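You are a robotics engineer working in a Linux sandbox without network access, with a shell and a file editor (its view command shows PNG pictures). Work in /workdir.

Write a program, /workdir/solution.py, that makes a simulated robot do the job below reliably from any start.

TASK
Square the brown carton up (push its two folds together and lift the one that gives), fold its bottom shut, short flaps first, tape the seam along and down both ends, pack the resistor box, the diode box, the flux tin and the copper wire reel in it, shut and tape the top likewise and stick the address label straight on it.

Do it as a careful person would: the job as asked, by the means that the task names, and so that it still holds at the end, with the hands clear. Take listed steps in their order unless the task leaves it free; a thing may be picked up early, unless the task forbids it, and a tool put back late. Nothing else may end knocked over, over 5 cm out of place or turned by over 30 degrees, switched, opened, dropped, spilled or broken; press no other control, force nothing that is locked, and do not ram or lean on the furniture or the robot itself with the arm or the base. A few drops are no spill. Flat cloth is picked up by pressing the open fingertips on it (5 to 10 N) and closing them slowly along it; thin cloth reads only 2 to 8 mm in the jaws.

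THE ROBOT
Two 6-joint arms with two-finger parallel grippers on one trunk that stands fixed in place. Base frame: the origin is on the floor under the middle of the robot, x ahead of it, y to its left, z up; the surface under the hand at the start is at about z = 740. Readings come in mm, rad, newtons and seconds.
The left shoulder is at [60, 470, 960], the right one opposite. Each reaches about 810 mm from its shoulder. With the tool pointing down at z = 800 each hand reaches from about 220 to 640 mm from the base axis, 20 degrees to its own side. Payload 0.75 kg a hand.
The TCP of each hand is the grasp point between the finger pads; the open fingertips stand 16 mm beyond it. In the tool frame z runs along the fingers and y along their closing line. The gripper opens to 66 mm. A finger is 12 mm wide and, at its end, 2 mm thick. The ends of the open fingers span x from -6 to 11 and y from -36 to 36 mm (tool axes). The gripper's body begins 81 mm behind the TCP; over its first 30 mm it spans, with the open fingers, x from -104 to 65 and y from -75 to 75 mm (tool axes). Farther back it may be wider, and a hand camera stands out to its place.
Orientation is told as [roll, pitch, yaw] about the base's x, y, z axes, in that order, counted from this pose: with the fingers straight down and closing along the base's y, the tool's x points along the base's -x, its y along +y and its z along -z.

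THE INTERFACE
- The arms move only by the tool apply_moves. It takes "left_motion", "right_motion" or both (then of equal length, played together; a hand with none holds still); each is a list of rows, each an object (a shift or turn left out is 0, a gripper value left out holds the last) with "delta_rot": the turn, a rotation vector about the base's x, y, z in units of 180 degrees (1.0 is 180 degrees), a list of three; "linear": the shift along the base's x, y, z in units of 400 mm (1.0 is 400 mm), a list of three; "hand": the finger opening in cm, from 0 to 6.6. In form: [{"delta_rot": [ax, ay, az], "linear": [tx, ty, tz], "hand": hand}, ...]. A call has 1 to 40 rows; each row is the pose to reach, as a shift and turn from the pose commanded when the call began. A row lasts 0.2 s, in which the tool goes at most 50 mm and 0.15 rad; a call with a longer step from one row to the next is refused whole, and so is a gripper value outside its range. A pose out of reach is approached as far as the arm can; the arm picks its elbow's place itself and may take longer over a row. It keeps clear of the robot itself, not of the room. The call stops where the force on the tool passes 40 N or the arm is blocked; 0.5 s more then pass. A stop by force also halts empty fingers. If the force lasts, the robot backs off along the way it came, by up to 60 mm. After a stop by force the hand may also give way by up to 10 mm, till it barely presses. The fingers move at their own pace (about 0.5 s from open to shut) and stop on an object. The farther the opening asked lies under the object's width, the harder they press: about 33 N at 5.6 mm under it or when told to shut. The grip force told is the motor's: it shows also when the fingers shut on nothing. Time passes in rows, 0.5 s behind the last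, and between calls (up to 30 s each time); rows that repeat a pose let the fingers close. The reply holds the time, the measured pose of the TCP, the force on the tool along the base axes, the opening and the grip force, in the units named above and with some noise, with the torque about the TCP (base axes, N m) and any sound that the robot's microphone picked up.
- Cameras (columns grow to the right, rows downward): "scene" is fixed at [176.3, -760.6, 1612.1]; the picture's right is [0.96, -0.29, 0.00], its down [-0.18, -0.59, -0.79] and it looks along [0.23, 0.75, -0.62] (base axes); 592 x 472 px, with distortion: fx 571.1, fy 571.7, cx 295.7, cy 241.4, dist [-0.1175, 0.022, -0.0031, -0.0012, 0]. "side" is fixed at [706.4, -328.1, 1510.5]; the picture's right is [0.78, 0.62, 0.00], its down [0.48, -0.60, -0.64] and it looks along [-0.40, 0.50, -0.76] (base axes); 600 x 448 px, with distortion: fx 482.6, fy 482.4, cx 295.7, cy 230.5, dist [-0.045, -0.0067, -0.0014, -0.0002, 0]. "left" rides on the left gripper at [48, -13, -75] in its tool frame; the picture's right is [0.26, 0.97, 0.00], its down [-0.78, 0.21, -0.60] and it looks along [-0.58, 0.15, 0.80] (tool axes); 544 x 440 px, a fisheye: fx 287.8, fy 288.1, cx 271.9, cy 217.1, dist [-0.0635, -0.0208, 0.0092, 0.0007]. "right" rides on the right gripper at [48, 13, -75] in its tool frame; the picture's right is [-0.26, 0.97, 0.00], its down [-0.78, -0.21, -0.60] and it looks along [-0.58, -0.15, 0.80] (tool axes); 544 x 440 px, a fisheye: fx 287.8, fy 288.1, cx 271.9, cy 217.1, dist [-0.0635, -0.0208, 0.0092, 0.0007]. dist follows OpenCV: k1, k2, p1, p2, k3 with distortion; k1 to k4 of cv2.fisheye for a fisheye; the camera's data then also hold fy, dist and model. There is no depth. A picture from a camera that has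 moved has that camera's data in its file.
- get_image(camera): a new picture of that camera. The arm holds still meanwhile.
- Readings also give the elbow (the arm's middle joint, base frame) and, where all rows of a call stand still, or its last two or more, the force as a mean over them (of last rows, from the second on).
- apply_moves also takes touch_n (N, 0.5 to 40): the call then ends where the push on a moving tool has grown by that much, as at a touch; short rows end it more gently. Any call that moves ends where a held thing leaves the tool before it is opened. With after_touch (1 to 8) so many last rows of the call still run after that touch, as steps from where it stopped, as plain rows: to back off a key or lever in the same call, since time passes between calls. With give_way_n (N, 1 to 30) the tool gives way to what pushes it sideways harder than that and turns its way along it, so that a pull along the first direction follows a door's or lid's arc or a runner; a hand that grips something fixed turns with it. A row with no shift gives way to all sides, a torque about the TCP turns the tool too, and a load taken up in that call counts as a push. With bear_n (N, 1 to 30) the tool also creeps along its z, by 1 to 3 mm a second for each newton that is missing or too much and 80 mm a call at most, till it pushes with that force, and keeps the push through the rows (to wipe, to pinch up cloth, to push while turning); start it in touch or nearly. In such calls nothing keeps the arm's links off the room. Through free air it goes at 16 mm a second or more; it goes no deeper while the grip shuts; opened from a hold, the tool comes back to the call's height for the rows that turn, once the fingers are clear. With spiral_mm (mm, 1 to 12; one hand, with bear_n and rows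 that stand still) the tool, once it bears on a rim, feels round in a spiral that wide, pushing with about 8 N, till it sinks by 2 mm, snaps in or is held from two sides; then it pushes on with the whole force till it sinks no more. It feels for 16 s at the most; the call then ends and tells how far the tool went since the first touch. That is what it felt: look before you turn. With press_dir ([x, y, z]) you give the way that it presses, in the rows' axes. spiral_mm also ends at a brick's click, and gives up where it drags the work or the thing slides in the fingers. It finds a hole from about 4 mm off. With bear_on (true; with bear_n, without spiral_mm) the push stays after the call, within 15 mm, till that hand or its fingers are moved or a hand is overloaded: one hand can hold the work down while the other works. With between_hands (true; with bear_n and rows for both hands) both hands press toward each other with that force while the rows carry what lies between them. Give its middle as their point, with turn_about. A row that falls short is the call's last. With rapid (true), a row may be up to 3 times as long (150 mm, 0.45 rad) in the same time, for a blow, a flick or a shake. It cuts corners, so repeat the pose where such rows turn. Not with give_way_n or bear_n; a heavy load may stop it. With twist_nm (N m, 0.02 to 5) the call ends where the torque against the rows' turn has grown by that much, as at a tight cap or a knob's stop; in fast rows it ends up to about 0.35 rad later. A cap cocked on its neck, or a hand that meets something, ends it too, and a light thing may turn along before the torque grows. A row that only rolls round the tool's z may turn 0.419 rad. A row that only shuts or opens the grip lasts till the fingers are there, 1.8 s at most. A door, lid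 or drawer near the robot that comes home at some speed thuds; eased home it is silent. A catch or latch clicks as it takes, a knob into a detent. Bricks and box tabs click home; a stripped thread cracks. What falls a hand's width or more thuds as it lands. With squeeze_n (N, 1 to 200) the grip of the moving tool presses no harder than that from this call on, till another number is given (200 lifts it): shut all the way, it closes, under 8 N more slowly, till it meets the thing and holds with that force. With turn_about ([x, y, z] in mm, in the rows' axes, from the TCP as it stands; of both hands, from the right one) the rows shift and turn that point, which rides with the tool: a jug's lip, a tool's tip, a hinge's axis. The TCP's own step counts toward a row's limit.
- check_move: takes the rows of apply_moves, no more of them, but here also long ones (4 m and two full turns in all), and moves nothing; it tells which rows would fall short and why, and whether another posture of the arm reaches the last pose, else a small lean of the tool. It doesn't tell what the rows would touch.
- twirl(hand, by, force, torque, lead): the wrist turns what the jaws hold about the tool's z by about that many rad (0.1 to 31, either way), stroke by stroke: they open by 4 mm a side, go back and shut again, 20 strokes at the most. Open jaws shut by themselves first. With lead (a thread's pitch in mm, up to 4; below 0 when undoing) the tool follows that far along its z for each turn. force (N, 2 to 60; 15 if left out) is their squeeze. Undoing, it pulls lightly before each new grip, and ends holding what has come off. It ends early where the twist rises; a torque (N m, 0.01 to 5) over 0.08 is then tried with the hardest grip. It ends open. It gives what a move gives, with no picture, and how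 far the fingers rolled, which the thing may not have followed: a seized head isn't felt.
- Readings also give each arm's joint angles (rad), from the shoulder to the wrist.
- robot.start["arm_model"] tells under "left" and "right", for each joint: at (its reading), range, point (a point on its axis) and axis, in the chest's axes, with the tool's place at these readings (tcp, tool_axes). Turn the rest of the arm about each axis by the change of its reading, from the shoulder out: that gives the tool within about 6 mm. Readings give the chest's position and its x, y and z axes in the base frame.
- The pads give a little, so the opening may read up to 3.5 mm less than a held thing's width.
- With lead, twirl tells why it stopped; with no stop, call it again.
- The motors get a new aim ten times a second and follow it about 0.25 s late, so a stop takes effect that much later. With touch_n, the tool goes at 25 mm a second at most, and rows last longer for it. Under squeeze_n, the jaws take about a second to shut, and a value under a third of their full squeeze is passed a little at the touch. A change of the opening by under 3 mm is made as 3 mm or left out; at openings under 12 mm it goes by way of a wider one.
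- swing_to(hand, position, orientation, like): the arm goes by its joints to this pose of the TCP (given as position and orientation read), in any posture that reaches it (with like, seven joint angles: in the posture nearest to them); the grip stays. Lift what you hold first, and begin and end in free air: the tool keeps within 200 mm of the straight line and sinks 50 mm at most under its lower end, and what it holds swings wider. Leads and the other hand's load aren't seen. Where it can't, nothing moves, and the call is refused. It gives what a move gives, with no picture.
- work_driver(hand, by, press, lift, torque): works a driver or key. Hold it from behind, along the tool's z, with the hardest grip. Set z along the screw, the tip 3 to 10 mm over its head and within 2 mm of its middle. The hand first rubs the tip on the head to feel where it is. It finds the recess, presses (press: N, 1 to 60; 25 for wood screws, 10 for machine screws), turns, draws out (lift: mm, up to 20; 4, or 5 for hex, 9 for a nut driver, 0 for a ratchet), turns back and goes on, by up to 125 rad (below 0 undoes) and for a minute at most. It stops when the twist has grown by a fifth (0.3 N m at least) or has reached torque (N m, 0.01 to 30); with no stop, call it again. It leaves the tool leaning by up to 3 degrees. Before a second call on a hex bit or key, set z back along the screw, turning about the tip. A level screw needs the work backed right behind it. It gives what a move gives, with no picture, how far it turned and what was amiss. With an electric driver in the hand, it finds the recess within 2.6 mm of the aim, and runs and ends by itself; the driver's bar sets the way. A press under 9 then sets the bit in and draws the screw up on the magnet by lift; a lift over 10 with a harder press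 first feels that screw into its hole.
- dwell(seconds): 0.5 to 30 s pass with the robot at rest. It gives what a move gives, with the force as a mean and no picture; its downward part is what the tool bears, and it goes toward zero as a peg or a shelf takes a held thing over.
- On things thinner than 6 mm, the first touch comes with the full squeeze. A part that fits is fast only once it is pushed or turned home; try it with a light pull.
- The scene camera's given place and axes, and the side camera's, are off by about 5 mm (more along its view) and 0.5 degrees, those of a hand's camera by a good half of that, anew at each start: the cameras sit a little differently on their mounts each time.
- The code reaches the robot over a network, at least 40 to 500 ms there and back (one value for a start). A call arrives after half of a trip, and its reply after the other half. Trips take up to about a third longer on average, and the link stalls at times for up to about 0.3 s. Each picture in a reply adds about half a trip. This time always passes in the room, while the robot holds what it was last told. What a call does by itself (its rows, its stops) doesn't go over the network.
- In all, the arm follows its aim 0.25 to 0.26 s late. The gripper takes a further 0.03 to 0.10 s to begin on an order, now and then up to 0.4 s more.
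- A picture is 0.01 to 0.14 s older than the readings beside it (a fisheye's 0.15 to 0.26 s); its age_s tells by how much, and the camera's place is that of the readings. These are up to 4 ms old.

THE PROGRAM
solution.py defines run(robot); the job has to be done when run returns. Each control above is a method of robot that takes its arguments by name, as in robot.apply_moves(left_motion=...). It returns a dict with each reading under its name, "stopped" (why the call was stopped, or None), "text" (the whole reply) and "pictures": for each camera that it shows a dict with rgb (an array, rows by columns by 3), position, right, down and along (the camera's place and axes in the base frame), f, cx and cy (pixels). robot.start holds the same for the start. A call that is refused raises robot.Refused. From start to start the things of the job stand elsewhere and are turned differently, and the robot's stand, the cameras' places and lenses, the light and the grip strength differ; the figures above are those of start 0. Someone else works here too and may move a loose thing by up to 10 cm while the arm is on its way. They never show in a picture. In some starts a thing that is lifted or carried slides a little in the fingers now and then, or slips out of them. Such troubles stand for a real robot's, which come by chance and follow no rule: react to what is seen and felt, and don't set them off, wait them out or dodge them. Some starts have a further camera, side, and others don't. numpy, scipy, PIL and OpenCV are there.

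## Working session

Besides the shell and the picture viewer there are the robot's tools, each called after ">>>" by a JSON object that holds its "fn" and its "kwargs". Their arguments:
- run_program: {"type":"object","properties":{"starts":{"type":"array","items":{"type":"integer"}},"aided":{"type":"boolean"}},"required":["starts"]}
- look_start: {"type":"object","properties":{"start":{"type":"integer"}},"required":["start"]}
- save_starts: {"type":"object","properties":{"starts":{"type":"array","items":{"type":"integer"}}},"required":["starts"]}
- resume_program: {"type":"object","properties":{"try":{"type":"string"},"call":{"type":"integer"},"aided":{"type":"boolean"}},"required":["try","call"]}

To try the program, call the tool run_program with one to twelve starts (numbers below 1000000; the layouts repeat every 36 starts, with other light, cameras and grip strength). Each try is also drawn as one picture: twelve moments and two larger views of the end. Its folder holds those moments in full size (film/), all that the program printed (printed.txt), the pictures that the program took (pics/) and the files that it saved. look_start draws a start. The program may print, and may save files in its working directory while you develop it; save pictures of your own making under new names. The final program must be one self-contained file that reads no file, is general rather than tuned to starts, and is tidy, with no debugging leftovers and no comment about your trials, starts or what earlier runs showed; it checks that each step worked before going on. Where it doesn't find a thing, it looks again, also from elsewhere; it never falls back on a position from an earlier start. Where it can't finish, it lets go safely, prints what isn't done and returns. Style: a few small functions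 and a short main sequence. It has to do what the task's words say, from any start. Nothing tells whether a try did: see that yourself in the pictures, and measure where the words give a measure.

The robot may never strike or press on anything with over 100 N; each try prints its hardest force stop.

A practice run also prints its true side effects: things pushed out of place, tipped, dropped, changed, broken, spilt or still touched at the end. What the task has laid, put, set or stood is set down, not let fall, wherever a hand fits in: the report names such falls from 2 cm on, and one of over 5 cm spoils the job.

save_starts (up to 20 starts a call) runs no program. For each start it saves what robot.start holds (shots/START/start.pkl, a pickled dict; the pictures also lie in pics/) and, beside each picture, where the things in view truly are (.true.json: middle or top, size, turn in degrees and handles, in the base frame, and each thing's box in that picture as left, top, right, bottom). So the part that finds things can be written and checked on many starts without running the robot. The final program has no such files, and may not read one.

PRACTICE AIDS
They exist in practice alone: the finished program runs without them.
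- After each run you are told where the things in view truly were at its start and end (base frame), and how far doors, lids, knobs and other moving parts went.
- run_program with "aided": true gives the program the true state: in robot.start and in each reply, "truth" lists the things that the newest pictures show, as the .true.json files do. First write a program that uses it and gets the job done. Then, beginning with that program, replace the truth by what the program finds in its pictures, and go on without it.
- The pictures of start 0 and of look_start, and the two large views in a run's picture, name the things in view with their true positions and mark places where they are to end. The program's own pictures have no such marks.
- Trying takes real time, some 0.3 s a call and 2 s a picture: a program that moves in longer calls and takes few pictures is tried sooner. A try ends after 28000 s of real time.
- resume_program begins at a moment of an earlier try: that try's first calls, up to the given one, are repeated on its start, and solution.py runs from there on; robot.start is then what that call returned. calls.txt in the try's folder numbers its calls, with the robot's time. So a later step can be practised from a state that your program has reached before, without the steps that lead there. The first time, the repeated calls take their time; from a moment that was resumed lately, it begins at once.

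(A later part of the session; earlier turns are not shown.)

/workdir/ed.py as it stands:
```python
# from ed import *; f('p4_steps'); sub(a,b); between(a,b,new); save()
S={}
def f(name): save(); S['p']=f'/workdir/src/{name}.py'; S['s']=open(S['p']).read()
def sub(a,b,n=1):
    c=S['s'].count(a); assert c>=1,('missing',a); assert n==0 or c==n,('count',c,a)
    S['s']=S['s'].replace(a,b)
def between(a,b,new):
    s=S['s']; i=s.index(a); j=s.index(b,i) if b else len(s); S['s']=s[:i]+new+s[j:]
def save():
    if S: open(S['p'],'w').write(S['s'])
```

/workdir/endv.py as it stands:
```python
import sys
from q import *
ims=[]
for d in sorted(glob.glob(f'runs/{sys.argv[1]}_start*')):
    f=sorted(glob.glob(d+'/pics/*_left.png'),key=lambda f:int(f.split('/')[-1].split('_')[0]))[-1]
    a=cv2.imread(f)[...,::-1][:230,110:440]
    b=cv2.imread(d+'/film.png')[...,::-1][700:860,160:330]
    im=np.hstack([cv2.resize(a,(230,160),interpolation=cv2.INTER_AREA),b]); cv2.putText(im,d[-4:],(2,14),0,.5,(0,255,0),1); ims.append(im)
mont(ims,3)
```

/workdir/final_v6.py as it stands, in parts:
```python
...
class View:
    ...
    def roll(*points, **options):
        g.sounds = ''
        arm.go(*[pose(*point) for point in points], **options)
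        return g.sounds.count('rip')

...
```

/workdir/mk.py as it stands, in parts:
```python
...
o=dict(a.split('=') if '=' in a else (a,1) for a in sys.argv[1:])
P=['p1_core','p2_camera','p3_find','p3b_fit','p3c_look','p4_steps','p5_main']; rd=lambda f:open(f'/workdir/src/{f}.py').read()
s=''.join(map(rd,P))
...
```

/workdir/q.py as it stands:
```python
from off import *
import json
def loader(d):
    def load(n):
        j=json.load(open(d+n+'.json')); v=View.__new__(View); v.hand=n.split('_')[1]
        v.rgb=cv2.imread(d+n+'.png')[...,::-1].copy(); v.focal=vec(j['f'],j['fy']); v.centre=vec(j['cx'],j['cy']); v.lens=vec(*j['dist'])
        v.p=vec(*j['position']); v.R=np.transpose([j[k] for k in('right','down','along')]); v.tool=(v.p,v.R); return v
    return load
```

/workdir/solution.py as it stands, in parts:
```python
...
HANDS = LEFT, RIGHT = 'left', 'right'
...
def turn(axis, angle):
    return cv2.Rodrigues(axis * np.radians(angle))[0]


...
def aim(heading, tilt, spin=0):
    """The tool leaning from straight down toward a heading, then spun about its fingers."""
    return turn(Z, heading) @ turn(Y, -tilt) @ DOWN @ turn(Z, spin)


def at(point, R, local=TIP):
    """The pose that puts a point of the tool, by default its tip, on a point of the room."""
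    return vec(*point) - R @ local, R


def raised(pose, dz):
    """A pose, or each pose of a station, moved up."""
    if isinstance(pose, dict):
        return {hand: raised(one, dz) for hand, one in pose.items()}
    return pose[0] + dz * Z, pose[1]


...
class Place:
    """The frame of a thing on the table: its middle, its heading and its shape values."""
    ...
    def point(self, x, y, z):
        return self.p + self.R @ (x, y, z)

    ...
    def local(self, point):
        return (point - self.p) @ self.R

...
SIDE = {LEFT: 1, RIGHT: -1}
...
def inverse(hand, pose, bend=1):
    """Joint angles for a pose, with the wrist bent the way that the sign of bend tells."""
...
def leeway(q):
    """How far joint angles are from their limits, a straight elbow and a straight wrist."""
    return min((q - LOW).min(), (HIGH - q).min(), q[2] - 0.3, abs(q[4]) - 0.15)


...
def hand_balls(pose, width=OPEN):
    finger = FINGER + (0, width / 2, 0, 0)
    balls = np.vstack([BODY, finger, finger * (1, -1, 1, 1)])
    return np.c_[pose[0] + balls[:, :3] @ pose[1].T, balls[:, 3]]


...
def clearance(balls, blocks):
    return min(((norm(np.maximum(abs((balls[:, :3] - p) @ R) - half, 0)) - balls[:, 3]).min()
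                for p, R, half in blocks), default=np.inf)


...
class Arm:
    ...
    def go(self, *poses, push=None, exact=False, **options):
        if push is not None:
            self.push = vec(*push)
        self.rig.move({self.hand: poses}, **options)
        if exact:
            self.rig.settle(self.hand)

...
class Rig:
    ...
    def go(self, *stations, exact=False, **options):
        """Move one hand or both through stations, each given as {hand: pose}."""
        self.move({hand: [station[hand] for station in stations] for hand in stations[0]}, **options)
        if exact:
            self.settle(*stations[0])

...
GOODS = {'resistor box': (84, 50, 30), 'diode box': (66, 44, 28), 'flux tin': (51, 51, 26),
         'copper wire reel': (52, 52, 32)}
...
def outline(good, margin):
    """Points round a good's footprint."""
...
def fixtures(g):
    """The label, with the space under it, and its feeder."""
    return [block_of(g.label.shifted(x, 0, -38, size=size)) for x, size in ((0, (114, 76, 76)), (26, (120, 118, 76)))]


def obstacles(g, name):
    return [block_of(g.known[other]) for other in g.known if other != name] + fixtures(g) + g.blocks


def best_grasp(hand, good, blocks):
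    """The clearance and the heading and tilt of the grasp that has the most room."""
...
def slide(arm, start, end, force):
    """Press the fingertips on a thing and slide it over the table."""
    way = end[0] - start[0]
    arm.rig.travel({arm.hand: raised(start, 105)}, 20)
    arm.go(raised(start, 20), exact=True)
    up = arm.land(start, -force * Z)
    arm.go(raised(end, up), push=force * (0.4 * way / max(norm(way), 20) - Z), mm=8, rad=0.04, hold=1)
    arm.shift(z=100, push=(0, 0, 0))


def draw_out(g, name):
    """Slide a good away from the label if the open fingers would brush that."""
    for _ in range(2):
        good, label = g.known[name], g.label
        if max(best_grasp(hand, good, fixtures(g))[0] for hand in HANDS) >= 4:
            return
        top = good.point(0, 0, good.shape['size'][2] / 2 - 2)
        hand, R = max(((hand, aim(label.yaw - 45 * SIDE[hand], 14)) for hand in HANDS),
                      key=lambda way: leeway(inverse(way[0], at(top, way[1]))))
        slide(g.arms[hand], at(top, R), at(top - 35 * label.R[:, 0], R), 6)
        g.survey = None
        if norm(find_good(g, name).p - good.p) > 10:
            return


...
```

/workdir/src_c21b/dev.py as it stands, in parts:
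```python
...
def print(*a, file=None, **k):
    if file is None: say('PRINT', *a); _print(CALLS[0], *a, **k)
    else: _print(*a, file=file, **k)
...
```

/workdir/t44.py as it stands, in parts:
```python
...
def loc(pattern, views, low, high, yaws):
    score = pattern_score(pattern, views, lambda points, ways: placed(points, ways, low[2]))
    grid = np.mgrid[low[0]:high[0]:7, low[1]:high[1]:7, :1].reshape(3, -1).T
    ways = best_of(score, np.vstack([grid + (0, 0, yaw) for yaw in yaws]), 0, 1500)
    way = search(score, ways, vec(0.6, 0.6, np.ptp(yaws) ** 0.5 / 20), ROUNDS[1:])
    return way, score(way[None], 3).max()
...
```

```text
truly, parts that move: brown carton right bottom flap turns from 90 (shut) to 0 (open) degrees: -0 at the start, -0 to 172 on the way, 89.7 at the end; brown carton left bottom flap turns from 90 (shut) to 0 (open) degrees: 0 at the start, 0 to 169.4 on the way, 89.7 at the end; brown carton left wall turns from 90 (shut) to 0 (open) degrees: 2 at the start, 2 to 135 on the way, 87.4 at the end; brown carton back bottom flap turns from 90 (shut) to 0 (open) degrees: 0 at the start, -7.9 to 90.7 on the way, 90 at the end; brown carton front bottom flap turns from 90 (shut) to 0 (open) degrees: 0 at the start, -2.8 to 90.6 on the way, 90 at the end; brown carton right wall turns from 90 (shut) to 0 (open) degrees: 2 at the start, 2 to 135 on the way, 87.4 at the end; brown carton right top flap turns from 90 (shut) to 0 (open) degrees: -0 at the start, -0 to 165.3 on the way, 98.8 at the end; brown carton back wall turns from 90 (shut) to 0 (open) degrees: 178 at the start, 45 to 178 on the way, 92.6 at the end

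start 4131: the program ran to its end; ended at 1797 s after 951 calls; force stops 0; side effects: none; picture: runs/145_start4131/film.png
truly, at the start (base frame, mm): resistor box middle [334.0, 86.0, 755.0], turned -73.0 degrees; brown carton inside top [496.0, 320.0, 818.0], turned -85.0 degrees; diode box middle [425.0, 26.0, 754.0], turned -120.0 degrees; flux tin middle [442.0, -86.0, 753.0], turned 62.0 degrees; copper wire reel middle [322.0, -114.0, 756.0], turned -93.0 degrees; address label middle [555.0, -63.0, 815.0], turned -88.0 degrees; brown carton left bottom flap middle [452.0, 351.0, 748.0], turned to 0.0 degrees (shut 90.0, open 0.0); brown carton front bottom flap middle [451.0, 316.0, 742.0], turned to 0.0 degrees (shut 90.0, open 0.0); brown carton left wall middle [537.0, 359.0, 748.0], turned to 2.0 degrees (shut 90.0, open 0.0); red tape gun middle [437.0, 543.0, 769.0], turned -3.0 degrees; brown carton back bottom flap middle [465.0, 167.0, 751.0], turned to 0.0 degrees (shut 90.0, open 0.0); black banana plug middle [329.0, -192.0, 746.0], turned 90.0 degrees; blue banana plug middle [391.0, -189.0, 746.0], turned 90.0 degrees; brown carton back wall middle [554.0, 175.0, 751.0], turned to 178.0 degrees (shut 90.0, open 0.0); green banana plug middle [298.0, -225.0, 746.0], turned 90.0 degrees; brown carton left top flap middle [621.0, 367.0, 748.0], turned to 0.0 degrees (shut 90.0, open 0.0)
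truly, at the end (base frame, mm): brown carton middle [376.0, 67.0, 792.0], turned -147.0 degrees; resistor box middle [320.0, 83.0, 762.0], turned -57.0 degrees; diode box middle [377.0, 114.0, 760.0], turned -56.0 degrees; flux tin middle [270.0, 141.0, 760.0], turned -128.0 degrees; copper wire reel middle [323.0, 173.0, 761.0], turned 122.0 degrees; address label middle [351.0, 102.0, 845.0], turned -57.0 degrees; green banana plug middle [298.0, -225.0, 746.0], turned 90.0 degrees; red banana plug middle [360.0, -227.0, 746.0], turned 90.0 degrees; black banana plug middle [329.0, -192.0, 746.0], turned 90.0 degrees; blue banana plug middle [391.0, -189.0, 746.0], turned 90.0 degrees; yellow banana plug middle [422.0, -223.0, 746.0], turned 90.0 degrees; red tape gun middle [443.0, 537.0, 769.0], turned -3.0 degrees; brown carton back top flap middle [309.0, 161.0, 843.0], turned to 90.2 degrees (shut 90.0, open 0.0); brown carton left top flap middle [395.0, 169.0, 836.0], turned to 95.4 degrees (shut 90.0, open 0.0); brown carton back wall middle [289.0, 194.0, 792.0], turned to 92.2 degrees (shut 90.0, open 0.0); brown carton left wall middle [426.0, 191.0, 792.0], turned to 87.8 degrees (shut 90.0, open 0.0)
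truly, parts that move: brown carton left bottom flap turns from 90 (shut) to 0 (open) degrees: 0 at the start, 0 to 164.5 on the way, 89.7 at the end; brown carton front bottom flap turns from 90 (shut) to 0 (open) degrees: 0 at the start, -1.5 to 90.5 on the way, 90 at the end; brown carton left wall turns from 90 (shut) to 0 (open) degrees: 2 at the start, 2 to 135 on the way, 87.8 at the end; brown carton back bottom flap turns from 90 (shut) to 0 (open) degrees: 0 at the start, -7 to 90.6 on the way, 90 at the end; brown carton back wall turns from 90 (shut) to 0 (open) degrees: 178 at the start, 45 to 178 on the way, 92.2 at the end; brown carton left top flap turns from 90 (shut) to 0 (open) degrees: 0 at the start, -9.2 to 163.5 on the way, 95.4 at the end; brown carton right wall turns from 90 (shut) to 0 (open) degrees: 2 at the start, 2 to 135 on the way, 87.8 at the end; brown carton back top flap turns from 90 (shut) to 0 (open) degrees: 0 at the start, -98 to 90.6 on the way, 90.2 at the end
tape the seam: stopped in row 7 (left hand): the held thing left the tool; the commanded pose is now the measured one
put the tape gun back: stopped in row 4 (left hand): the held thing left the tool; the commanded pose is now the measured one

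start 4132: the program ran to its end; ended at 1705 s after 896 calls; force stops 0; side effects: none; picture: runs/145_start4132/film.png
truly, at the start (base frame, mm): resistor box middle [319.0, -6.0, 755.0], turned -98.0 degrees; brown carton inside top [459.0, 326.0, 818.0], turned -114.0 degrees; diode box middle [448.0, 4.0, 754.0], turned -107.0 degrees; flux tin middle [433.0, -108.0, 753.0], turned 84.0 degrees; copper wire reel middle [314.0, -115.0, 756.0], turned -93.0 degrees; address label middle [549.0, -24.0, 815.0], turned -100.0 degrees; brown carton left bottom flap middle [436.0, 375.0, 748.0], turned to 0.0 degrees (shut 90.0, open 0.0); brown carton front bottom flap middle [418.0, 344.0, 742.0], turned to 0.0 degrees (shut 90.0, open 0.0); brown carton left wall middle [514.0, 341.0, 748.0], turned to 2.0 degrees (shut 90.0, open 0.0); black banana plug middle [329.0, -192.0, 746.0], turned 90.0 degrees; red tape gun middle [451.0, 541.0, 769.0], turned -1.0 degrees; brown carton right bottom flap middle [348.0, 173.0, 744.0], turned to -0.0 degrees (shut 90.0, open 0.0); brown carton right wall middle [426.0, 139.0, 744.0], turned to 2.0 degrees (shut 90.0, open 0.0); blue banana plug middle [391.0, -189.0, 746.0], turned 90.0 degrees; green banana plug middle [298.0, -225.0, 746.0], turned 90.0 degrees; brown carton back bottom flap middle [358.0, 207.0, 751.0], turned to 0.0 degrees (shut 90.0, open 0.0)
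truly, at the end (base frame, mm): brown carton middle [420.0, 130.0, 792.0], turned -145.0 degrees; resistor box middle [371.0, 149.0, 761.0], turned -53.0 degrees; brown carton inside top [376.0, 192.0, 748.0], turned -145.0 degrees; diode box middle [429.0, 181.0, 761.0], turned -54.0 degrees; flux tin middle [312.0, 195.0, 760.0], turned -104.0 degrees; copper wire reel middle [362.0, 235.0, 762.0], turned 123.0 degrees; address label middle [395.0, 164.0, 845.0], turned -55.0 degrees; green banana plug middle [298.0, -225.0, 746.0], turned 90.0 degrees; red banana plug middle [360.0, -227.0, 746.0], turned 90.0 degrees; black banana plug middle [329.0, -192.0, 746.0], turned 90.0 degrees; blue banana plug middle [391.0, -189.0, 746.0], turned 90.0 degrees; yellow banana plug middle [422.0, -223.0, 746.0], turned 90.0 degrees; brown carton back top flap middle [348.0, 220.0, 843.0], turned to 90.2 degrees (shut 90.0, open 0.0); brown carton left top flap middle [435.0, 232.0, 836.0], turned to 95.2 degrees (shut 90.0, open 0.0); brown carton back wall middle [326.0, 251.0, 792.0], turned to 92.6 degrees (shut 90.0, open 0.0); red tape gun middle [448.0, 539.0, 769.0], turned 1.0 degrees
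truly, parts that move: brown carton left bottom flap turns from 90 (shut) to 0 (open) degrees: 0 at the start, 0 to 165.5 on the way, 89.7 at the end; brown carton front bottom flap turns from 90 (shut) to 0 (open) degrees: 0 at the start, -1.5 to 90.6 on the way, 90 at the end; brown carton left wall turns from 90 (shut) to 0 (open) degrees: 2 at the start, 2 to 135 on the way, 87.4 at the end; brown carton right bottom flap turns from 90 (shut) to 0 (open) degrees: -0 at the start, -0 to 159.2 on the way, 89.7 at the end; brown carton right wall turns from 90 (shut) to 0 (open) degrees: 2 at the start, 2 to 135 on the way, 87.4 at the end; brown carton back bottom flap turns from 90 (shut) to 0 (open) degrees: 0 at the start, -7.4 to 90.5 on the way, 90 at the end; brown carton back wall turns from 90 (shut) to 0 (open) degrees: 178 at the start, 45 to 178 on the way, 92.6 at the end; brown carton back top flap turns from 90 (shut) to 0 (open) degrees: 0 at the start, -95.4 to 90.6 on the way, 90.2 at the end
move the resistor box out of the way: it is not in the fingers

start 4133: the program ran to its end; ended at 1630 s after 789 calls; force stops 0; side effects: none; picture: runs/145_start4133/film.png
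truly, at the start (base frame, mm): resistor box middle [361.0, 56.0, 755.0], turned -94.0 degrees; brown carton inside top [401.0, 371.0, 818.0], turned -95.0 degrees; diode box middle [473.0, 37.0, 754.0], turned 172.0 degrees; flux tin middle [427.0, -40.0, 753.0], turned -179.0 degrees; copper wire reel middle [340.0, -59.0, 756.0], turned 142.0 degrees; address label middle [586.0, 70.0, 815.0], turned -88.0 degrees; brown carton left bottom flap middle [364.0, 409.0, 748.0], turned to 0.0 degrees (shut 90.0, open 0.0); brown carton left wall middle [449.0, 401.0, 748.0], turned to 2.0 degrees (shut 90.0, open 0.0); brown carton front bottom flap middle [357.0, 375.0, 742.0], turned to 0.0 degrees (shut 90.0, open 0.0); brown carton left top flap middle [534.0, 394.0, 748.0], turned to 0.0 degrees (shut 90.0, open 0.0); brown carton front top flap middle [534.0, 358.0, 742.0], turned to 0.0 degrees (shut 90.0, open 0.0); brown carton back bottom flap middle [343.0, 226.0, 751.0], turned to 0.0 degrees (shut 90.0, open 0.0); red tape gun middle [495.0, 602.0, 769.0], turned -1.0 degrees; brown carton back wall middle [432.0, 217.0, 751.0], turned to 178.0 degrees (shut 90.0, open 0.0); wiring chart middle [737.0, -340.0, 894.0], turned -90.0 degrees; brown carton right bottom flap middle [344.0, 190.0, 744.0], turned to -0.0 degrees (shut 90.0, open 0.0)
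truly, at the end (base frame, mm): brown carton middle [421.0, 127.0, 792.0], turned -146.0 degrees; resistor box middle [369.0, 150.0, 761.0], turned -53.0 degrees; brown carton inside top [378.0, 191.0, 748.0], turned -146.0 degrees; diode box middle [424.0, 172.0, 760.0], turned 124.0 degrees; flux tin middle [322.0, 205.0, 760.0], turned 26.0 degrees; copper wire reel middle [368.0, 232.0, 762.0], turned -106.0 degrees; address label middle [393.0, 161.0, 845.0], turned -56.0 degrees; green banana plug middle [348.0, -175.0, 746.0], turned 90.0 degrees; brown carton back top flap middle [351.0, 219.0, 843.0], turned to 90.2 degrees (shut 90.0, open 0.0); red banana plug middle [410.0, -177.0, 746.0], turned 90.0 degrees; black banana plug middle [379.0, -142.0, 746.0], turned 90.0 degrees; brown carton left top flap middle [437.0, 229.0, 834.0], turned to 98.3 degrees (shut 90.0, open 0.0); brown carton back wall middle [330.0, 251.0, 792.0], turned to 92.5 degrees (shut 90.0, open 0.0); blue banana plug middle [441.0, -139.0, 746.0], turned 90.0 degrees; yellow banana plug middle [472.0, -173.0, 746.0], turned 90.0 degrees; brown carton left wall middle [468.0, 252.0, 792.0], turned to 87.5 degrees (shut 90.0, open 0.0)
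truly, parts that move: brown carton left bottom flap turns from 90 (shut) to 0 (open) degrees: 0 at the start, 0 to 164.6 on the way, 89.7 at the end; brown carton left wall turns from 90 (shut) to 0 (open) degrees: 2 at the start, 2 to 135 on the way, 87.5 at the end; brown carton front bottom flap turns from 90 (shut) to 0 (open) degrees: 0 at the start, -1.5 to 90.5 on the way, 90 at the end; brown carton left top flap turns from 90 (shut) to 0 (open) degrees: 0 at the start, -7.3 to 168.8 on the way, 98.3 at the end; brown carton front top flap turns from 90 (shut) to 0 (open) degrees: 0 at the start, -91.5 to 90.6 on the way, 90.6 at the end; brown carton back bottom flap turns from 90 (shut) to 0 (open) degrees: 0 at the start, -8.3 to 90.5 on the way, 90 at the end; brown carton back wall turns from 90 (shut) to 0 (open) degrees: 178 at the start, 45 to 178 on the way, 92.5 at the end; brown carton right bottom flap turns from 90 (shut) to 0 (open) degrees: -0 at the start, -0 to 163.4 on the way, 89.7 at the end

start 4134: the program ran to its end; ended at 1790 s after 804 calls; force stops 0; side effects: none; picture: runs/145_start4134/film.png
truly, at the start (base frame, mm): resistor box middle [329.0, 52.0, 755.0], turned -59.0 degrees; brown carton inside top [404.0, 347.0, 818.0], turned -80.0 degrees; diode box middle [458.0, 30.0, 754.0], turned -137.0 degrees; flux tin middle [467.0, -88.0, 753.0], turned -10.0 degrees; copper wire reel middle [306.0, -117.0, 756.0], turned -105.0 degrees; address label middle [569.0, -45.0, 815.0], turned -95.0 degrees; brown carton left bottom flap middle [358.0, 375.0, 748.0], turned to 0.0 degrees (shut 90.0, open 0.0); brown carton front bottom flap middle [360.0, 340.0, 742.0], turned to 0.0 degrees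 (shut 90.0, open 0.0); brown carton left wall middle [442.0, 389.0, 748.0], turned to 2.0 degrees (shut 90.0, open 0.0); brown carton back bottom flap middle [385.0, 192.0, 751.0], turned to 0.0 degrees (shut 90.0, open 0.0); brown carton back wall middle [473.0, 207.0, 751.0], turned to 178.0 degrees (shut 90.0, open 0.0); brown carton left top flap middle [526.0, 403.0, 748.0], turned to 0.0 degrees (shut 90.0, open 0.0); wiring chart middle [688.0, -390.0, 894.0], turned -90.0 degrees; brown carton front top flap middle [535.0, 369.0, 742.0], turned to 0.0 degrees (shut 90.0, open 0.0); red tape gun middle [431.0, 553.0, 769.0], turned -2.0 degrees; brown carton back top flap middle [560.0, 221.0, 751.0], turned to -0.0 degrees (shut 90.0, open 0.0)
truly, at the end (base frame, mm): brown carton middle [426.0, 121.0, 792.0], turned -147.0 degrees; resistor box middle [377.0, 143.0, 761.0], turned -54.0 degrees; brown carton inside top [384.0, 185.0, 748.0], turned -147.0 degrees; diode box middle [428.0, 167.0, 760.0], turned -56.0 degrees; flux tin middle [326.0, 195.0, 760.0], turned 150.0 degrees; copper wire reel middle [374.0, 230.0, 762.0], turned 114.0 degrees; address label middle [400.0, 157.0, 845.0], turned -56.0 degrees; green banana plug middle [298.0, -224.0, 746.0], turned 90.0 degrees; red banana plug middle [360.0, -226.0, 746.0], turned 90.0 degrees; black banana plug middle [329.0, -191.0, 746.0], turned 90.0 degrees; blue banana plug middle [391.0, -201.0, 746.0], turned 90.0 degrees; brown carton back top flap middle [358.0, 214.0, 843.0], turned to 90.1 degrees (shut 90.0, open 0.0); yellow banana plug middle [422.0, -222.0, 746.0], turned 90.0 degrees; brown carton left top flap middle [444.0, 223.0, 836.0], turned to 95.0 degrees (shut 90.0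, open 0.0); brown carton back wall middle [337.0, 246.0, 792.0], turned to 92.6 degrees (shut 90.0, open 0.0); red tape gun middle [428.0, 549.0, 769.0], turned 0.0 degrees
truly, parts that move: brown carton left bottom flap turns from 90 (shut) to 0 (open) degrees: 0 at the start, 0 to 163.5 on the way, 89.7 at the end; brown carton front bottom flap turns from 90 (shut) to 0 (open) degrees: 0 at the start, -1.5 to 90.4 on the way, 90 at the end; brown carton left wall turns from 90 (shut) to 0 (open) degrees: 2 at the start, 2 to 135 on the way, 87.4 at the end; brown carton back bottom flap turns from 90 (shut) to 0 (open) degrees: 0 at the start, -7 to 90.5 on the way, 90 at the end; brown carton back wall turns from 90 (shut) to 0 (open) degrees: 178 at the start, 45 to 178 on the way, 92.6 at the end; brown carton left top flap turns from 90 (shut) to 0 (open) degrees: 0 at the start, -4.7 to 159.7 on the way, 95 at the end; brown carton front top flap turns from 90 (shut) to 0 (open) degrees: 0 at the start, -93 to 90.5 on the way, 90.5 at the end; brown carton back top flap turns from 90 (shut) to 0 (open) degrees: -0 at the start, -95 to 90.4 on the way, 90.1 at the end

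start 4135: the program ran to its end; ended at 1862 s after 990 calls; force stops 0; side effects: none; picture: runs/145_start4135/film.png
truly, at the start (base frame, mm): resistor box middle [322.0, 62.0, 755.0], turned 128.0 degrees; brown carton inside top [340.0, 382.0, 818.0], turned -100.0 degrees; diode box middle [412.0, 45.0, 754.0], turned -89.0 degrees; flux tin middle [540.0, 206.0, 753.0], turned -61.0 degrees; copper wire reel middle [398.0, -35.0, 756.0], turned 98.0 degrees; address label middle [521.0, 40.0, 815.0], turned -92.0 degrees; blue banana plug middle [391.0, -139.0, 746.0], turned 90.0 degrees; black banana plug middle [329.0, -142.0, 746.0], turned 90.0 degrees; brown carton left bottom flap middle [306.0, 423.0, 748.0], turned to 0.0 degrees (shut 90.0, open 0.0); label feeder middle [547.0, 39.0, 777.0], turned -92.0 degrees; brown carton front bottom flap middle [297.0, 389.0, 742.0], turned to 0.0 degrees (shut 90.0, open 0.0); brown carton left wall middle [390.0, 409.0, 748.0], turned to 2.0 degrees (shut 90.0, open 0.0); brown carton right wall middle [353.0, 192.0, 744.0], turned to 2.0 degrees (shut 90.0, open 0.0); red banana plug middle [360.0, -177.0, 746.0], turned 90.0 degrees; brown carton right top flap middle [437.0, 177.0, 744.0], turned to -0.0 degrees (shut 90.0, open 0.0); green banana plug middle [298.0, -175.0, 746.0], turned 90.0 degrees
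truly, at the end (base frame, mm): brown carton middle [421.0, 127.0, 792.0], turned -146.0 degrees; resistor box middle [371.0, 147.0, 761.0], turned 127.0 degrees; brown carton inside top [378.0, 190.0, 748.0], turned -146.0 degrees; diode box middle [421.0, 173.0, 760.0], turned -53.0 degrees; flux tin middle [314.0, 200.0, 760.0], turned 59.0 degrees; copper wire reel middle [366.0, 234.0, 762.0], turned -154.0 degrees; address label middle [396.0, 160.0, 845.0], turned -56.0 degrees; green banana plug middle [298.0, -175.0, 746.0], turned 90.0 degrees; red banana plug middle [360.0, -177.0, 746.0], turned 90.0 degrees; brown carton back top flap middle [351.0, 219.0, 843.0], turned to 90.3 degrees (shut 90.0, open 0.0); black banana plug middle [329.0, -142.0, 746.0], turned 90.0 degrees; brown carton left top flap middle [437.0, 229.0, 833.0], turned to 99.7 degrees (shut 90.0, open 0.0); yellow banana plug middle [422.0, -173.0, 746.0], turned 90.0 degrees; brown carton back wall middle [329.0, 250.0, 792.0], turned to 92.6 degrees (shut 90.0, open 0.0); blue banana plug middle [391.0, -139.0, 746.0], turned 90.0 degrees; brown carton left wall middle [467.0, 252.0, 792.0], turned to 87.4 degrees (shut 90.0, open 0.0)
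truly, parts that move: brown carton left bottom flap turns from 90 (shut) to 0 (open) degrees: 0 at the start, 0 to 165.6 on the way, 89.7 at the end; brown carton front bottom flap turns from 90 (shut) to 0 (open) degrees: 0 at the start, -1.5 to 90.5 on the way, 90 at the end; brown carton left wall turns from 90 (shut) to 0 (open) degrees: 2 at the start, 2 to 135 on the way, 87.4 at the end; brown carton right wall turns from 90 (shut) to 0 (open) degrees: 2 at the start, 2 to 135 on the way, 87.4 at the end; brown carton right top flap turns from 90 (shut) to 0 (open) degrees: -0 at the start, -0 to 167.6 on the way, 98.4 at the end; brown carton back wall turns from 90 (shut) to 0 (open) degrees: 178 at the start, 45 to 178 on the way, 92.6 at the end; brown carton right bottom flap turns from 90 (shut) to 0 (open) degrees: -0 at the start, -0 to 170.2 on the way, 89.7 at the end; brown carton back top flap turns from 90 (shut) to 0 (open) degrees: 0 at the start, -98.9 to 90.6 on the way, 90.3 at the end
move the resistor box out of the way: stopped in row 5 (left hand): the held thing left the tool; the commanded pose is now the measured one
move the flux tin out of the way: it is not in the fingers
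pack the goods: stopped in row 5 (left hand): the held thing left the tool; the commanded pose is now the measured one
tape the seam: stopped in row 9 (left hand): the held thing left the tool; the commanded pose is now the measured one

start 4136: the program ran to its end; ended at 1637 s after 789 calls; force stops 0; side effects: none; picture: runs/145_start4136/film.png
truly, at the start (base frame, mm): resistor box middle [368.0, 70.0, 755.0], turned 3.0 degrees; brown carton inside top [375.0, 388.0, 818.0], turned -84.0 degrees; diode box middle [467.0, 76.0, 754.0], turned -118.0 degrees; flux tin middle [430.0, -46.0, 753.0], turned 23.0 degrees; copper wire reel middle [313.0, -57.0, 756.0], turned -19.0 degrees; address label middle [575.0, 7.0, 815.0], turned -104.0 degrees; brown carton left bottom flap middle [332.0, 419.0, 748.0], turned to 0.0 degrees (shut 90.0, open 0.0); brown carton front bottom flap middle [331.0, 384.0, 742.0], turned to 0.0 degrees (shut 90.0, open 0.0); brown carton left wall middle [416.0, 427.0, 748.0], turned to 2.0 degrees (shut 90.0, open 0.0); brown carton back bottom flap middle [346.0, 235.0, 751.0], turned to 0.0 degrees (shut 90.0, open 0.0); brown carton back wall middle [434.0, 243.0, 751.0], turned to 178.0 degrees (shut 90.0, open 0.0); brown carton right bottom flap middle [353.0, 200.0, 744.0], turned to -0.0 degrees (shut 90.0, open 0.0); wiring chart middle [687.0, -340.0, 894.0], turned -90.0 degrees; brown carton left top flap middle [501.0, 436.0, 748.0], turned to 0.0 degrees (shut 90.0, open 0.0); brown carton right wall middle [438.0, 208.0, 744.0], turned to 2.0 degrees (shut 90.0, open 0.0); brown carton front top flap middle [508.0, 401.0, 742.0], turned to 0.0 degrees (shut 90.0, open 0.0)
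truly, at the end (base frame, mm): brown carton middle [429.0, 129.0, 792.0], turned -145.0 degrees; resistor box middle [377.0, 146.0, 761.0], turned -54.0 degrees; brown carton inside top [385.0, 192.0, 748.0], turned -145.0 degrees; diode box middle [427.0, 175.0, 760.0], turned -58.0 degrees; flux tin middle [318.0, 200.0, 760.0], turned -131.0 degrees; copper wire reel middle [370.0, 234.0, 762.0], turned 92.0 degrees; address label middle [404.0, 160.0, 845.0], turned -55.0 degrees; green banana plug middle [298.0, -175.0, 746.0], turned 90.0 degrees; red banana plug middle [360.0, -177.0, 746.0], turned 90.0 degrees; brown carton back top flap middle [357.0, 220.0, 843.0], turned to 90.1 degrees (shut 90.0, open 0.0); black banana plug middle [329.0, -142.0, 746.0], turned 90.0 degrees; yellow banana plug middle [422.0, -173.0, 746.0], turned 90.0 degrees; blue banana plug middle [391.0, -139.0, 746.0], turned 90.0 degrees; brown carton left top flap middle [443.0, 231.0, 834.0], turned to 97.5 degrees (shut 90.0, open 0.0); brown carton back wall middle [335.0, 251.0, 792.0], turned to 92.6 degrees (shut 90.0, open 0.0); brown carton front top flap middle [407.0, 160.0, 843.0], turned to 90.5 degrees (shut 90.0, open 0.0)
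truly, parts that move: brown carton left bottom flap turns from 90 (shut) to 0 (open) degrees: 0 at the start, 0 to 164.1 on the way, 89.7 at the end; brown carton front bottom flap turns from 90 (shut) to 0 (open) degrees: 0 at the start, -1.5 to 90.5 on the way, 90 at the end; brown carton left wall turns from 90 (shut) to 0 (open) degrees: 2 at the start, 2 to 135 on the way, 87.4 at the end; brown carton back bottom flap turns from 90 (shut) to 0 (open) degrees: 0 at the start, -8.2 to 90.6 on the way, 90 at the end; brown carton back wall turns from 90 (shut) to 0 (open) degrees: 178 at the start, 45 to 178 on the way, 92.6 at the end; brown carton right bottom flap turns from 90 (shut) to 0 (open) degrees: -0 at the start, -0 to 166 on the way, 89.7 at the end; brown carton left top flap turns from 90 (shut) to 0 (open) degrees: 0 at the start, -7.2 to 164.7 on the way, 97.5 at the end; brown carton right wall turns from 90 (shut) to 0 (open) degrees: 2 at the start, 2 to 135 on the way, 87.4 at the end
```

```bash
cd /workdir
python3 endv.py 145; cp v/a.png v/b.png; awk '{print $1,$2,$4}' runs/145_start4126/calls.txt | sed -n 70,185p | grep -v dwell | awk '{printf "%s:%d%s ",$1,$2,($3=="get_image"?"i":($3=="swing_to"?"s":""))}'; ls runs/145_start4126/pics | grep png | tr '\n' ' '
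```

```text
70:163 72:164i 73:168 74:171 76:173i 78:174i 79:178 81:179i 82:181 84:183i 85:185 86:188 88:189i 90:191i 91:207 92:209 94:211i 95:214 96:215 97:216 98:217 99:218 100:220 101:221 102:222 103:224 104:228 105:230 106:232 107:233 108:235 109:236 110:244 111:247 113:249i 115:251i 116:262 117:265 119:266i 120:269 121:270 122:272 123:273 124:274 125:275 126:277 127:278s 128:279s 129:280 130:283 131:286 132:288 134:289i 136:291i 137:300 138:302 139:303 140:305 141:306s 142:306s 143:307s 144:308s 145:310 146:313 147:315 148:318 150:319i 152:321i 153:329 154:331 155:333 156:334 157:335s 158:336s 159:337s 160:338s 161:339 162:342 163:344 164:347 166:348i 168:350i 169:358 170:361 171:362 172:363 173:364s 174:365s 175:366s 176:367s 177:369 178:372 179:373s 180:374s 000_left.png 000_right.png 000_scene.png 000_side.png 007_right.png 011_right.png 015_right.png 018_right.png 022_right.png 026_right.png 030_right.png 036_right.png 040_right.png 045_left.png 049_left.png 053_left.png 057_left.png 061_left.png 065_left.png 069_left.png 074_left.png 078_left.png 083_left.png 087_left.png 093_left.png 098_left.png 100_right.png 103_right.png 107_right.png 111_left.png 113_right.png 118_left.png 140_left.png 142_right.png 147_right.png 163_left.png 165_right.png 181_left.png 183_right.png 198_left.png 200_right.png 
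```

View /workdir/v/b.png

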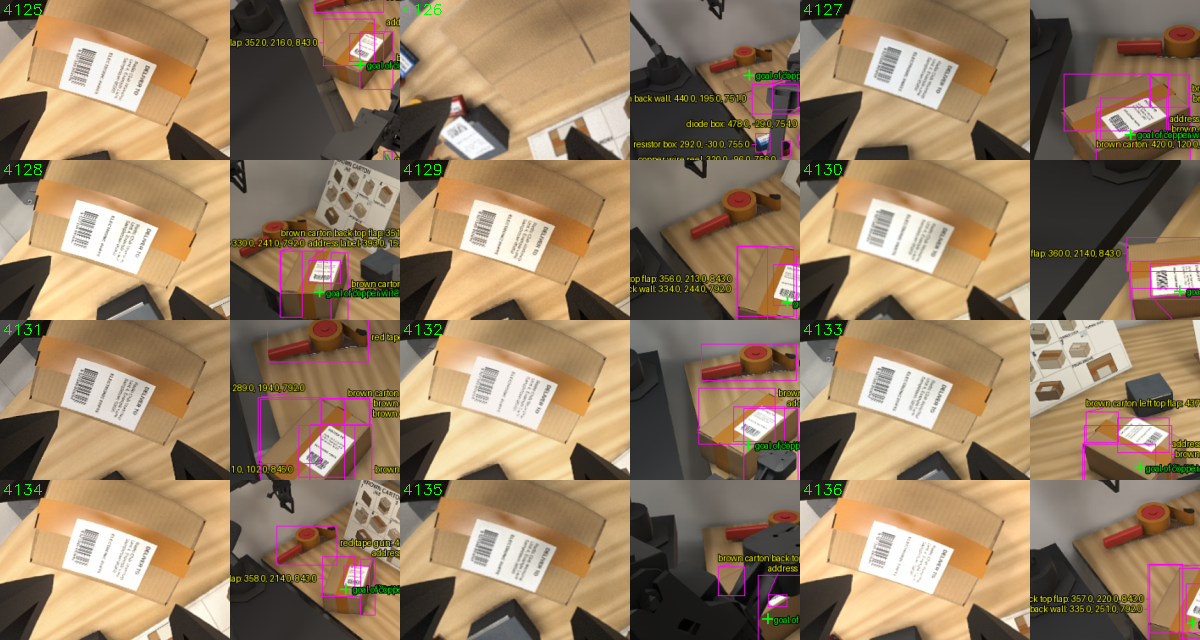

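View /workdir/runs/145_start4126/film.png

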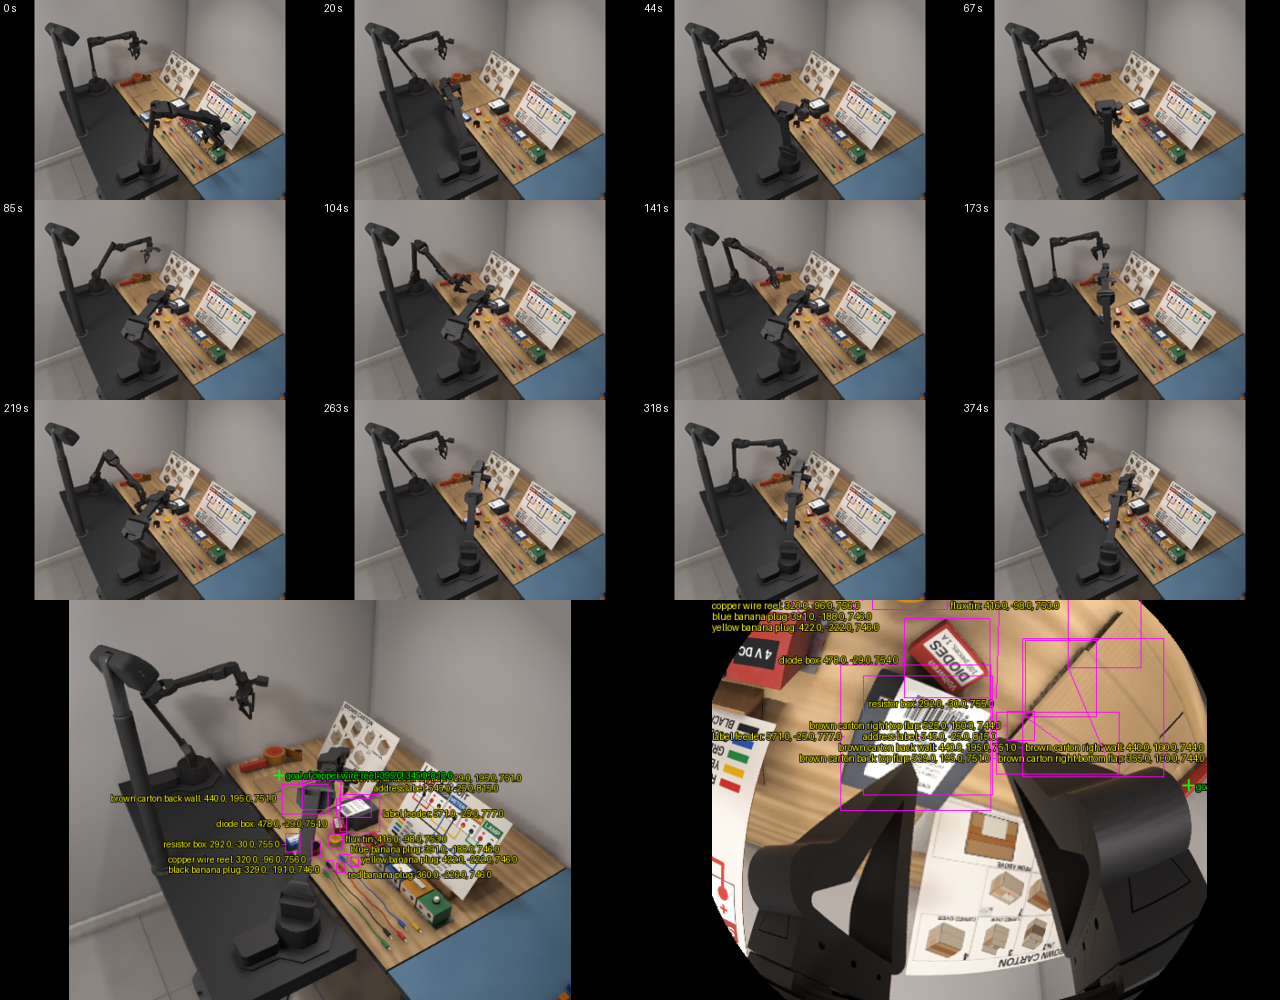

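```bash
cd /workdir; cat > e38.py <<'EOF'
from ed import *
f('p4_steps')
sub('''def draw_out(g, name):
    """Slide a good away from the label if the open fingers would brush that."""
    for _ in range(2):
        good, label = g.known[name], g.label
        if max(best_grasp(hand, good, fixtures(g))[0] for hand in HANDS) >= 4:
            return
        top = good.point(0, 0, good.shape['size'][2] / 2 - 2)
        hand, R = max(((hand, aim(label.yaw - 45 * SIDE[hand], 14)) for hand in HANDS),
                      key=lambda way: leeway(inverse(way[0], at(top, way[1]))))
        slide(g.arms[hand], at(top, R), at(top - 35 * label.R[:, 0], R), 6)
''','''def best_press(good, away, blocks):
    """The hand and the pose that have the most room to press on a good's top, which is to slide away."""
    top = good.point(0, 0, good.shape['size'][2] / 2 - 2)

    def rated(hand, heading, tilt, off):
        pose = at(top + off * away, aim(-heading * SIDE[hand], tilt))
        reach = min(leeway(inverse(hand, near)) for near in (pose, raised(pose, 105)))
        return min(clearance(hand_balls(pose, 20), blocks), 10, 400 * reach - 24) - tilt / 8 - off / 4, hand, pose

    ways = itertools.product(HANDS, range(0, 91, 15), (14, 24, 34, 44), (0, 6, 12))
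    return max(itertools.starmap(rated, ways), key=lambda way: way[0])[1:]


def draw_out(g, name):
    """Slide a good away from the label and its feeder if the open fingers would brush those."""
    for _ in range(3):
        good, label = g.known[name], g.label
        if max(best_grasp(hand, good, fixtures(g))[0] for hand in HANDS) >= 4:
            return
        x, y, _ = label.local(good.p)
        away = turn(Z, label.yaw - np.sign(y) * np.interp(x, (-55, -25), (0, 45))) @ -X
        hand, (p, R) = best_press(good, away, obstacles(g, name))
        slide(g.arms[hand], (p, R), (p + 35 * away, R), 6)
''')
sub('''    arm.go(raised(start, 20), exact=True)
    up = arm.land''','''    arm.go(raised(start, 20), mm=18, exact=True)
    up = arm.land''')
save()
EOF
python3 e38.py; python3 mk.py final; cat > t54.py <<'EOF'
import solution as S, numpy as np, time, types
from solution import *
rng=np.random.default_rng(1); res=[]; t0=time.time(); n=0
while n<60:
    lab=Place((rng.uniform(500,600),rng.uniform(-60,70),815),rng.uniform(-28,18)); g=types.SimpleNamespace(label=lab,blocks=[],known={})
    name=rng.choice(list(GOODS)); size=GOODS[name]
    good=Place((*lab.point(rng.uniform(-110,30),rng.uniform(-110,110),0)[:2],740+size[2]/2),rng.uniform(0,180),size=size)
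    rim=outline(good,0)
    if clearance(np.c_[rim[:,:2],np.full(len(rim),760),np.zeros(len(rim))],fixtures(g)[1:])<=0 or clearance(np.array([[*good.p,0]]),fixtures(g)[1:])<20: continue
    if max(best_grasp(h,good,fixtures(g))[0] for h in HANDS)>=4: continue
    n+=1; log=[]; loc=lab.local(good.p)
    for k in range(4):
        if max(best_grasp(h,good,fixtures(g))[0] for h in HANDS)>=4: break
        x,y,_=lab.local(good.p); away=turn(Z,lab.yaw-np.sign(y)*np.interp(x,(-55,-25),(0,45)))@-X
        hand,pose=best_press(good,away,fixtures(g))
        log.append((hand[0],round(clearance(hand_balls(pose,20),fixtures(g))),round(leeway(inverse(hand,pose)),2),round(np.degrees(np.arccos(-pose[1][2,2])))))
        good=Place(good.p+35*away,good.yaw,size=size)
    res.append((min(l[1] for l in log),len(log),name[:4],loc[:2].round().tolist(),log))
res.sort(key=lambda r:r[0]); print(time.time()-t0)
for r in res[:8]: print(r)
print(np.bincount([r[1] for r in res])); print([r for r in res if r[1]>2][:5])
EOF
python3 t54.py | sed 's/np.float64//g; s/np.str_//g'
```

```text
7.192317008972168
(9, 2, 'diod', [-63.0, -43.0], [('r', 9, (0.1), 14), ('l', 38, (0.35), 14)])
(10, 1, 'resi', [-69.0, -58.0], [('r', 10, (0.2), 14)])
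(10, 1, 'diod', [6.0, 100.0], [('l', 10, (0.17), 14)])
(10, 1, 'flux', [-69.0, -5.0], [('l', 10, (0.42), 24)])
(10, 2, 'diod', [-10.0, 91.0], [('l', 10, (0.19), 14), ('l', 23, (0.29), 14)])
(11, 2, 'resi', [-73.0, -24.0], [('r', 11, (0.18), 14), ('r', 46, (0.28), 14)])
(11, 2, 'diod', [-64.0, 48.0], [('l', 11, (0.12), 14), ('l', 31, (0.27), 14)])
(11, 1, 'diod', [7.0, 95.0], [('l', 11, (0.18), 14)])
[ 0 52  8]
[]
```

```bash
cd /workdir; python3 mk.py stop=2
```

```text
(no output)
```

>>> {"fn": "run_program", "kwargs": {"starts": [4126], "aided": true}}

```text
start 4126: the program ran to its end; ended at 294 s after 138 calls; force stops 0; side effects: none; picture: runs/146_start4126/film.png
truly, at the start (base frame, mm): resistor box middle [287.0, 18.0, 755.0], turned -78.0 degrees; brown carton inside top [395.0, 345.0, 818.0], turned -90.0 degrees; diode box middle [409.0, 29.0, 754.0], turned -115.0 degrees; flux tin middle [416.0, -98.0, 753.0], turned -76.0 degrees; copper wire reel middle [320.0, -96.0, 756.0], turned -90.0 degrees; address label middle [545.0, -25.0, 815.0], turned -90.0 degrees; brown carton left wall middle [440.0, 380.0, 748.0], turned to 2.0 degrees (shut 90.0, open 0.0); red tape gun middle [443.0, 550.0, 769.0], turned 0.0 degrees; brown carton left bottom flap middle [355.0, 380.0, 748.0], turned to 0.0 degrees (shut 90.0, open 0.0); brown carton left top flap middle [525.0, 380.0, 748.0], turned to 0.0 degrees (shut 90.0, open 0.0); brown carton front bottom flap middle [351.0, 345.0, 742.0], turned to 0.0 degrees (shut 90.0, open 0.0); wiring chart middle [688.0, -390.0, 894.0], turned -90.0 degrees; brown carton front top flap middle [529.0, 345.0, 742.0], turned to 0.0 degrees (shut 90.0, open 0.0); brown carton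 back wall middle [440.0, 195.0, 751.0], turned to 178.0 degrees (shut 90.0, open 0.0); brown carton back bottom flap middle [351.0, 195.0, 751.0], turned to 0.0 degrees (shut 90.0, open 0.0); red banana plug middle [360.0, -226.0, 746.0], turned 90.0 degrees
truly, at the end (base frame, mm): resistor box middle [294.0, -30.0, 755.0], turned 179.0 degrees; brown carton inside top [395.0, 345.0, 818.0], turned -90.0 degrees; diode box middle [383.0, -41.0, 754.0], turned 0.0 degrees; flux tin middle [416.0, -98.0, 753.0], turned -76.0 degrees; copper wire reel middle [320.0, -96.0, 756.0], turned -90.0 degrees; address label middle [545.0, -25.0, 815.0], turned -90.0 degrees; brown carton back wall middle [440.0, 195.0, 751.0], turned to 178.0 degrees (shut 90.0, open 0.0); blue banana plug middle [391.0, -188.0, 746.0], turned 90.0 degrees; brown carton back bottom flap middle [351.0, 195.0, 751.0], turned to 0.0 degrees (shut 90.0, open 0.0); label feeder middle [571.0, -25.0, 777.0], turned -90.0 degrees; black banana plug middle [329.0, -191.0, 746.0], turned 90.0 degrees; brown carton right wall middle [440.0, 160.0, 744.0], turned to 2.0 degrees (shut 90.0, open 0.0); brown carton right bottom flap middle [355.0, 160.0, 744.0], turned to -0.0 degrees (shut 90.0, open 0.0); brown carton back top flap middle [529.0, 195.0, 751.0], turned to 0.0 degrees (shut 90.0, open 0.0); red banana plug middle [360.0, -226.0, 746.0], turned 90.0 degrees; yellow banana plug middle [422.0, -222.0, 746.0], turned 90.0 degrees
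truly, parts that move: brown carton left wall turns from 90 (shut) to 0 (open) degrees: 2 at the start, 2 to 2 on the way, 2 at the end; brown carton left bottom flap turns from 90 (shut) to 0 (open) degrees: 0 at the start, 0 to 0 on the way, 0 at the end; brown carton left top flap turns from 90 (shut) to 0 (open) degrees: 0 at the start, 0 to 0 on the way, 0 at the end; brown carton front bottom flap turns from 90 (shut) to 0 (open) degrees: 0 at the start, 0 to 0 on the way, 0 at the end; brown carton front top flap turns from 90 (shut) to 0 (open) degrees: 0 at the start, 0 to 0 on the way, 0 at the end; brown carton back wall turns from 90 (shut) to 0 (open) degrees: 178 at the start, 178 to 178 on the way, 178 at the end; brown carton back bottom flap turns from 90 (shut) to 0 (open) degrees: 0 at the start, 0 to 0 on the way, 0 at the end; brown carton right bottom flap turns from 90 (shut) to 0 (open) degrees: -0 at the start, -0 to -0 on the way, -0 at the end
```

```bash
cd /workdir; grep -h "slide\|PRINT\|good diode" runs/146_start4126/dev.txt | cut -c1-150 | sed 's/clear_table\///'
```

```text
90 find_things/find_good good diode box TRUE 409,29,754 y-115  GOT 406,31,754 y-114  q95,123 2.3s
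90 park/find_goods/find_good good diode box TRUE 409,29,754 y-115  GOT 406,31,754 y-114  q95,123 2.2s
114 park/find_goods/find_good good diode box TRUE 409,29,754 y-115  GOT 405,31,754 y-114  q98,129 2.3s
118 park/pick/find_good good diode box TRUE 409,29,754 y-115  GOT 406,31,754 y-114  q137 1.2s
138 park/find_good good diode box TRUE 383,-41,754 y0  GOT 380,-39,754 y1  q93,141 2.5s
```

```bash
cd /workdir; python3 mk.py stop=2 resume='146_start4126:1'
```

```text
resume 146_start4126 call 69
```

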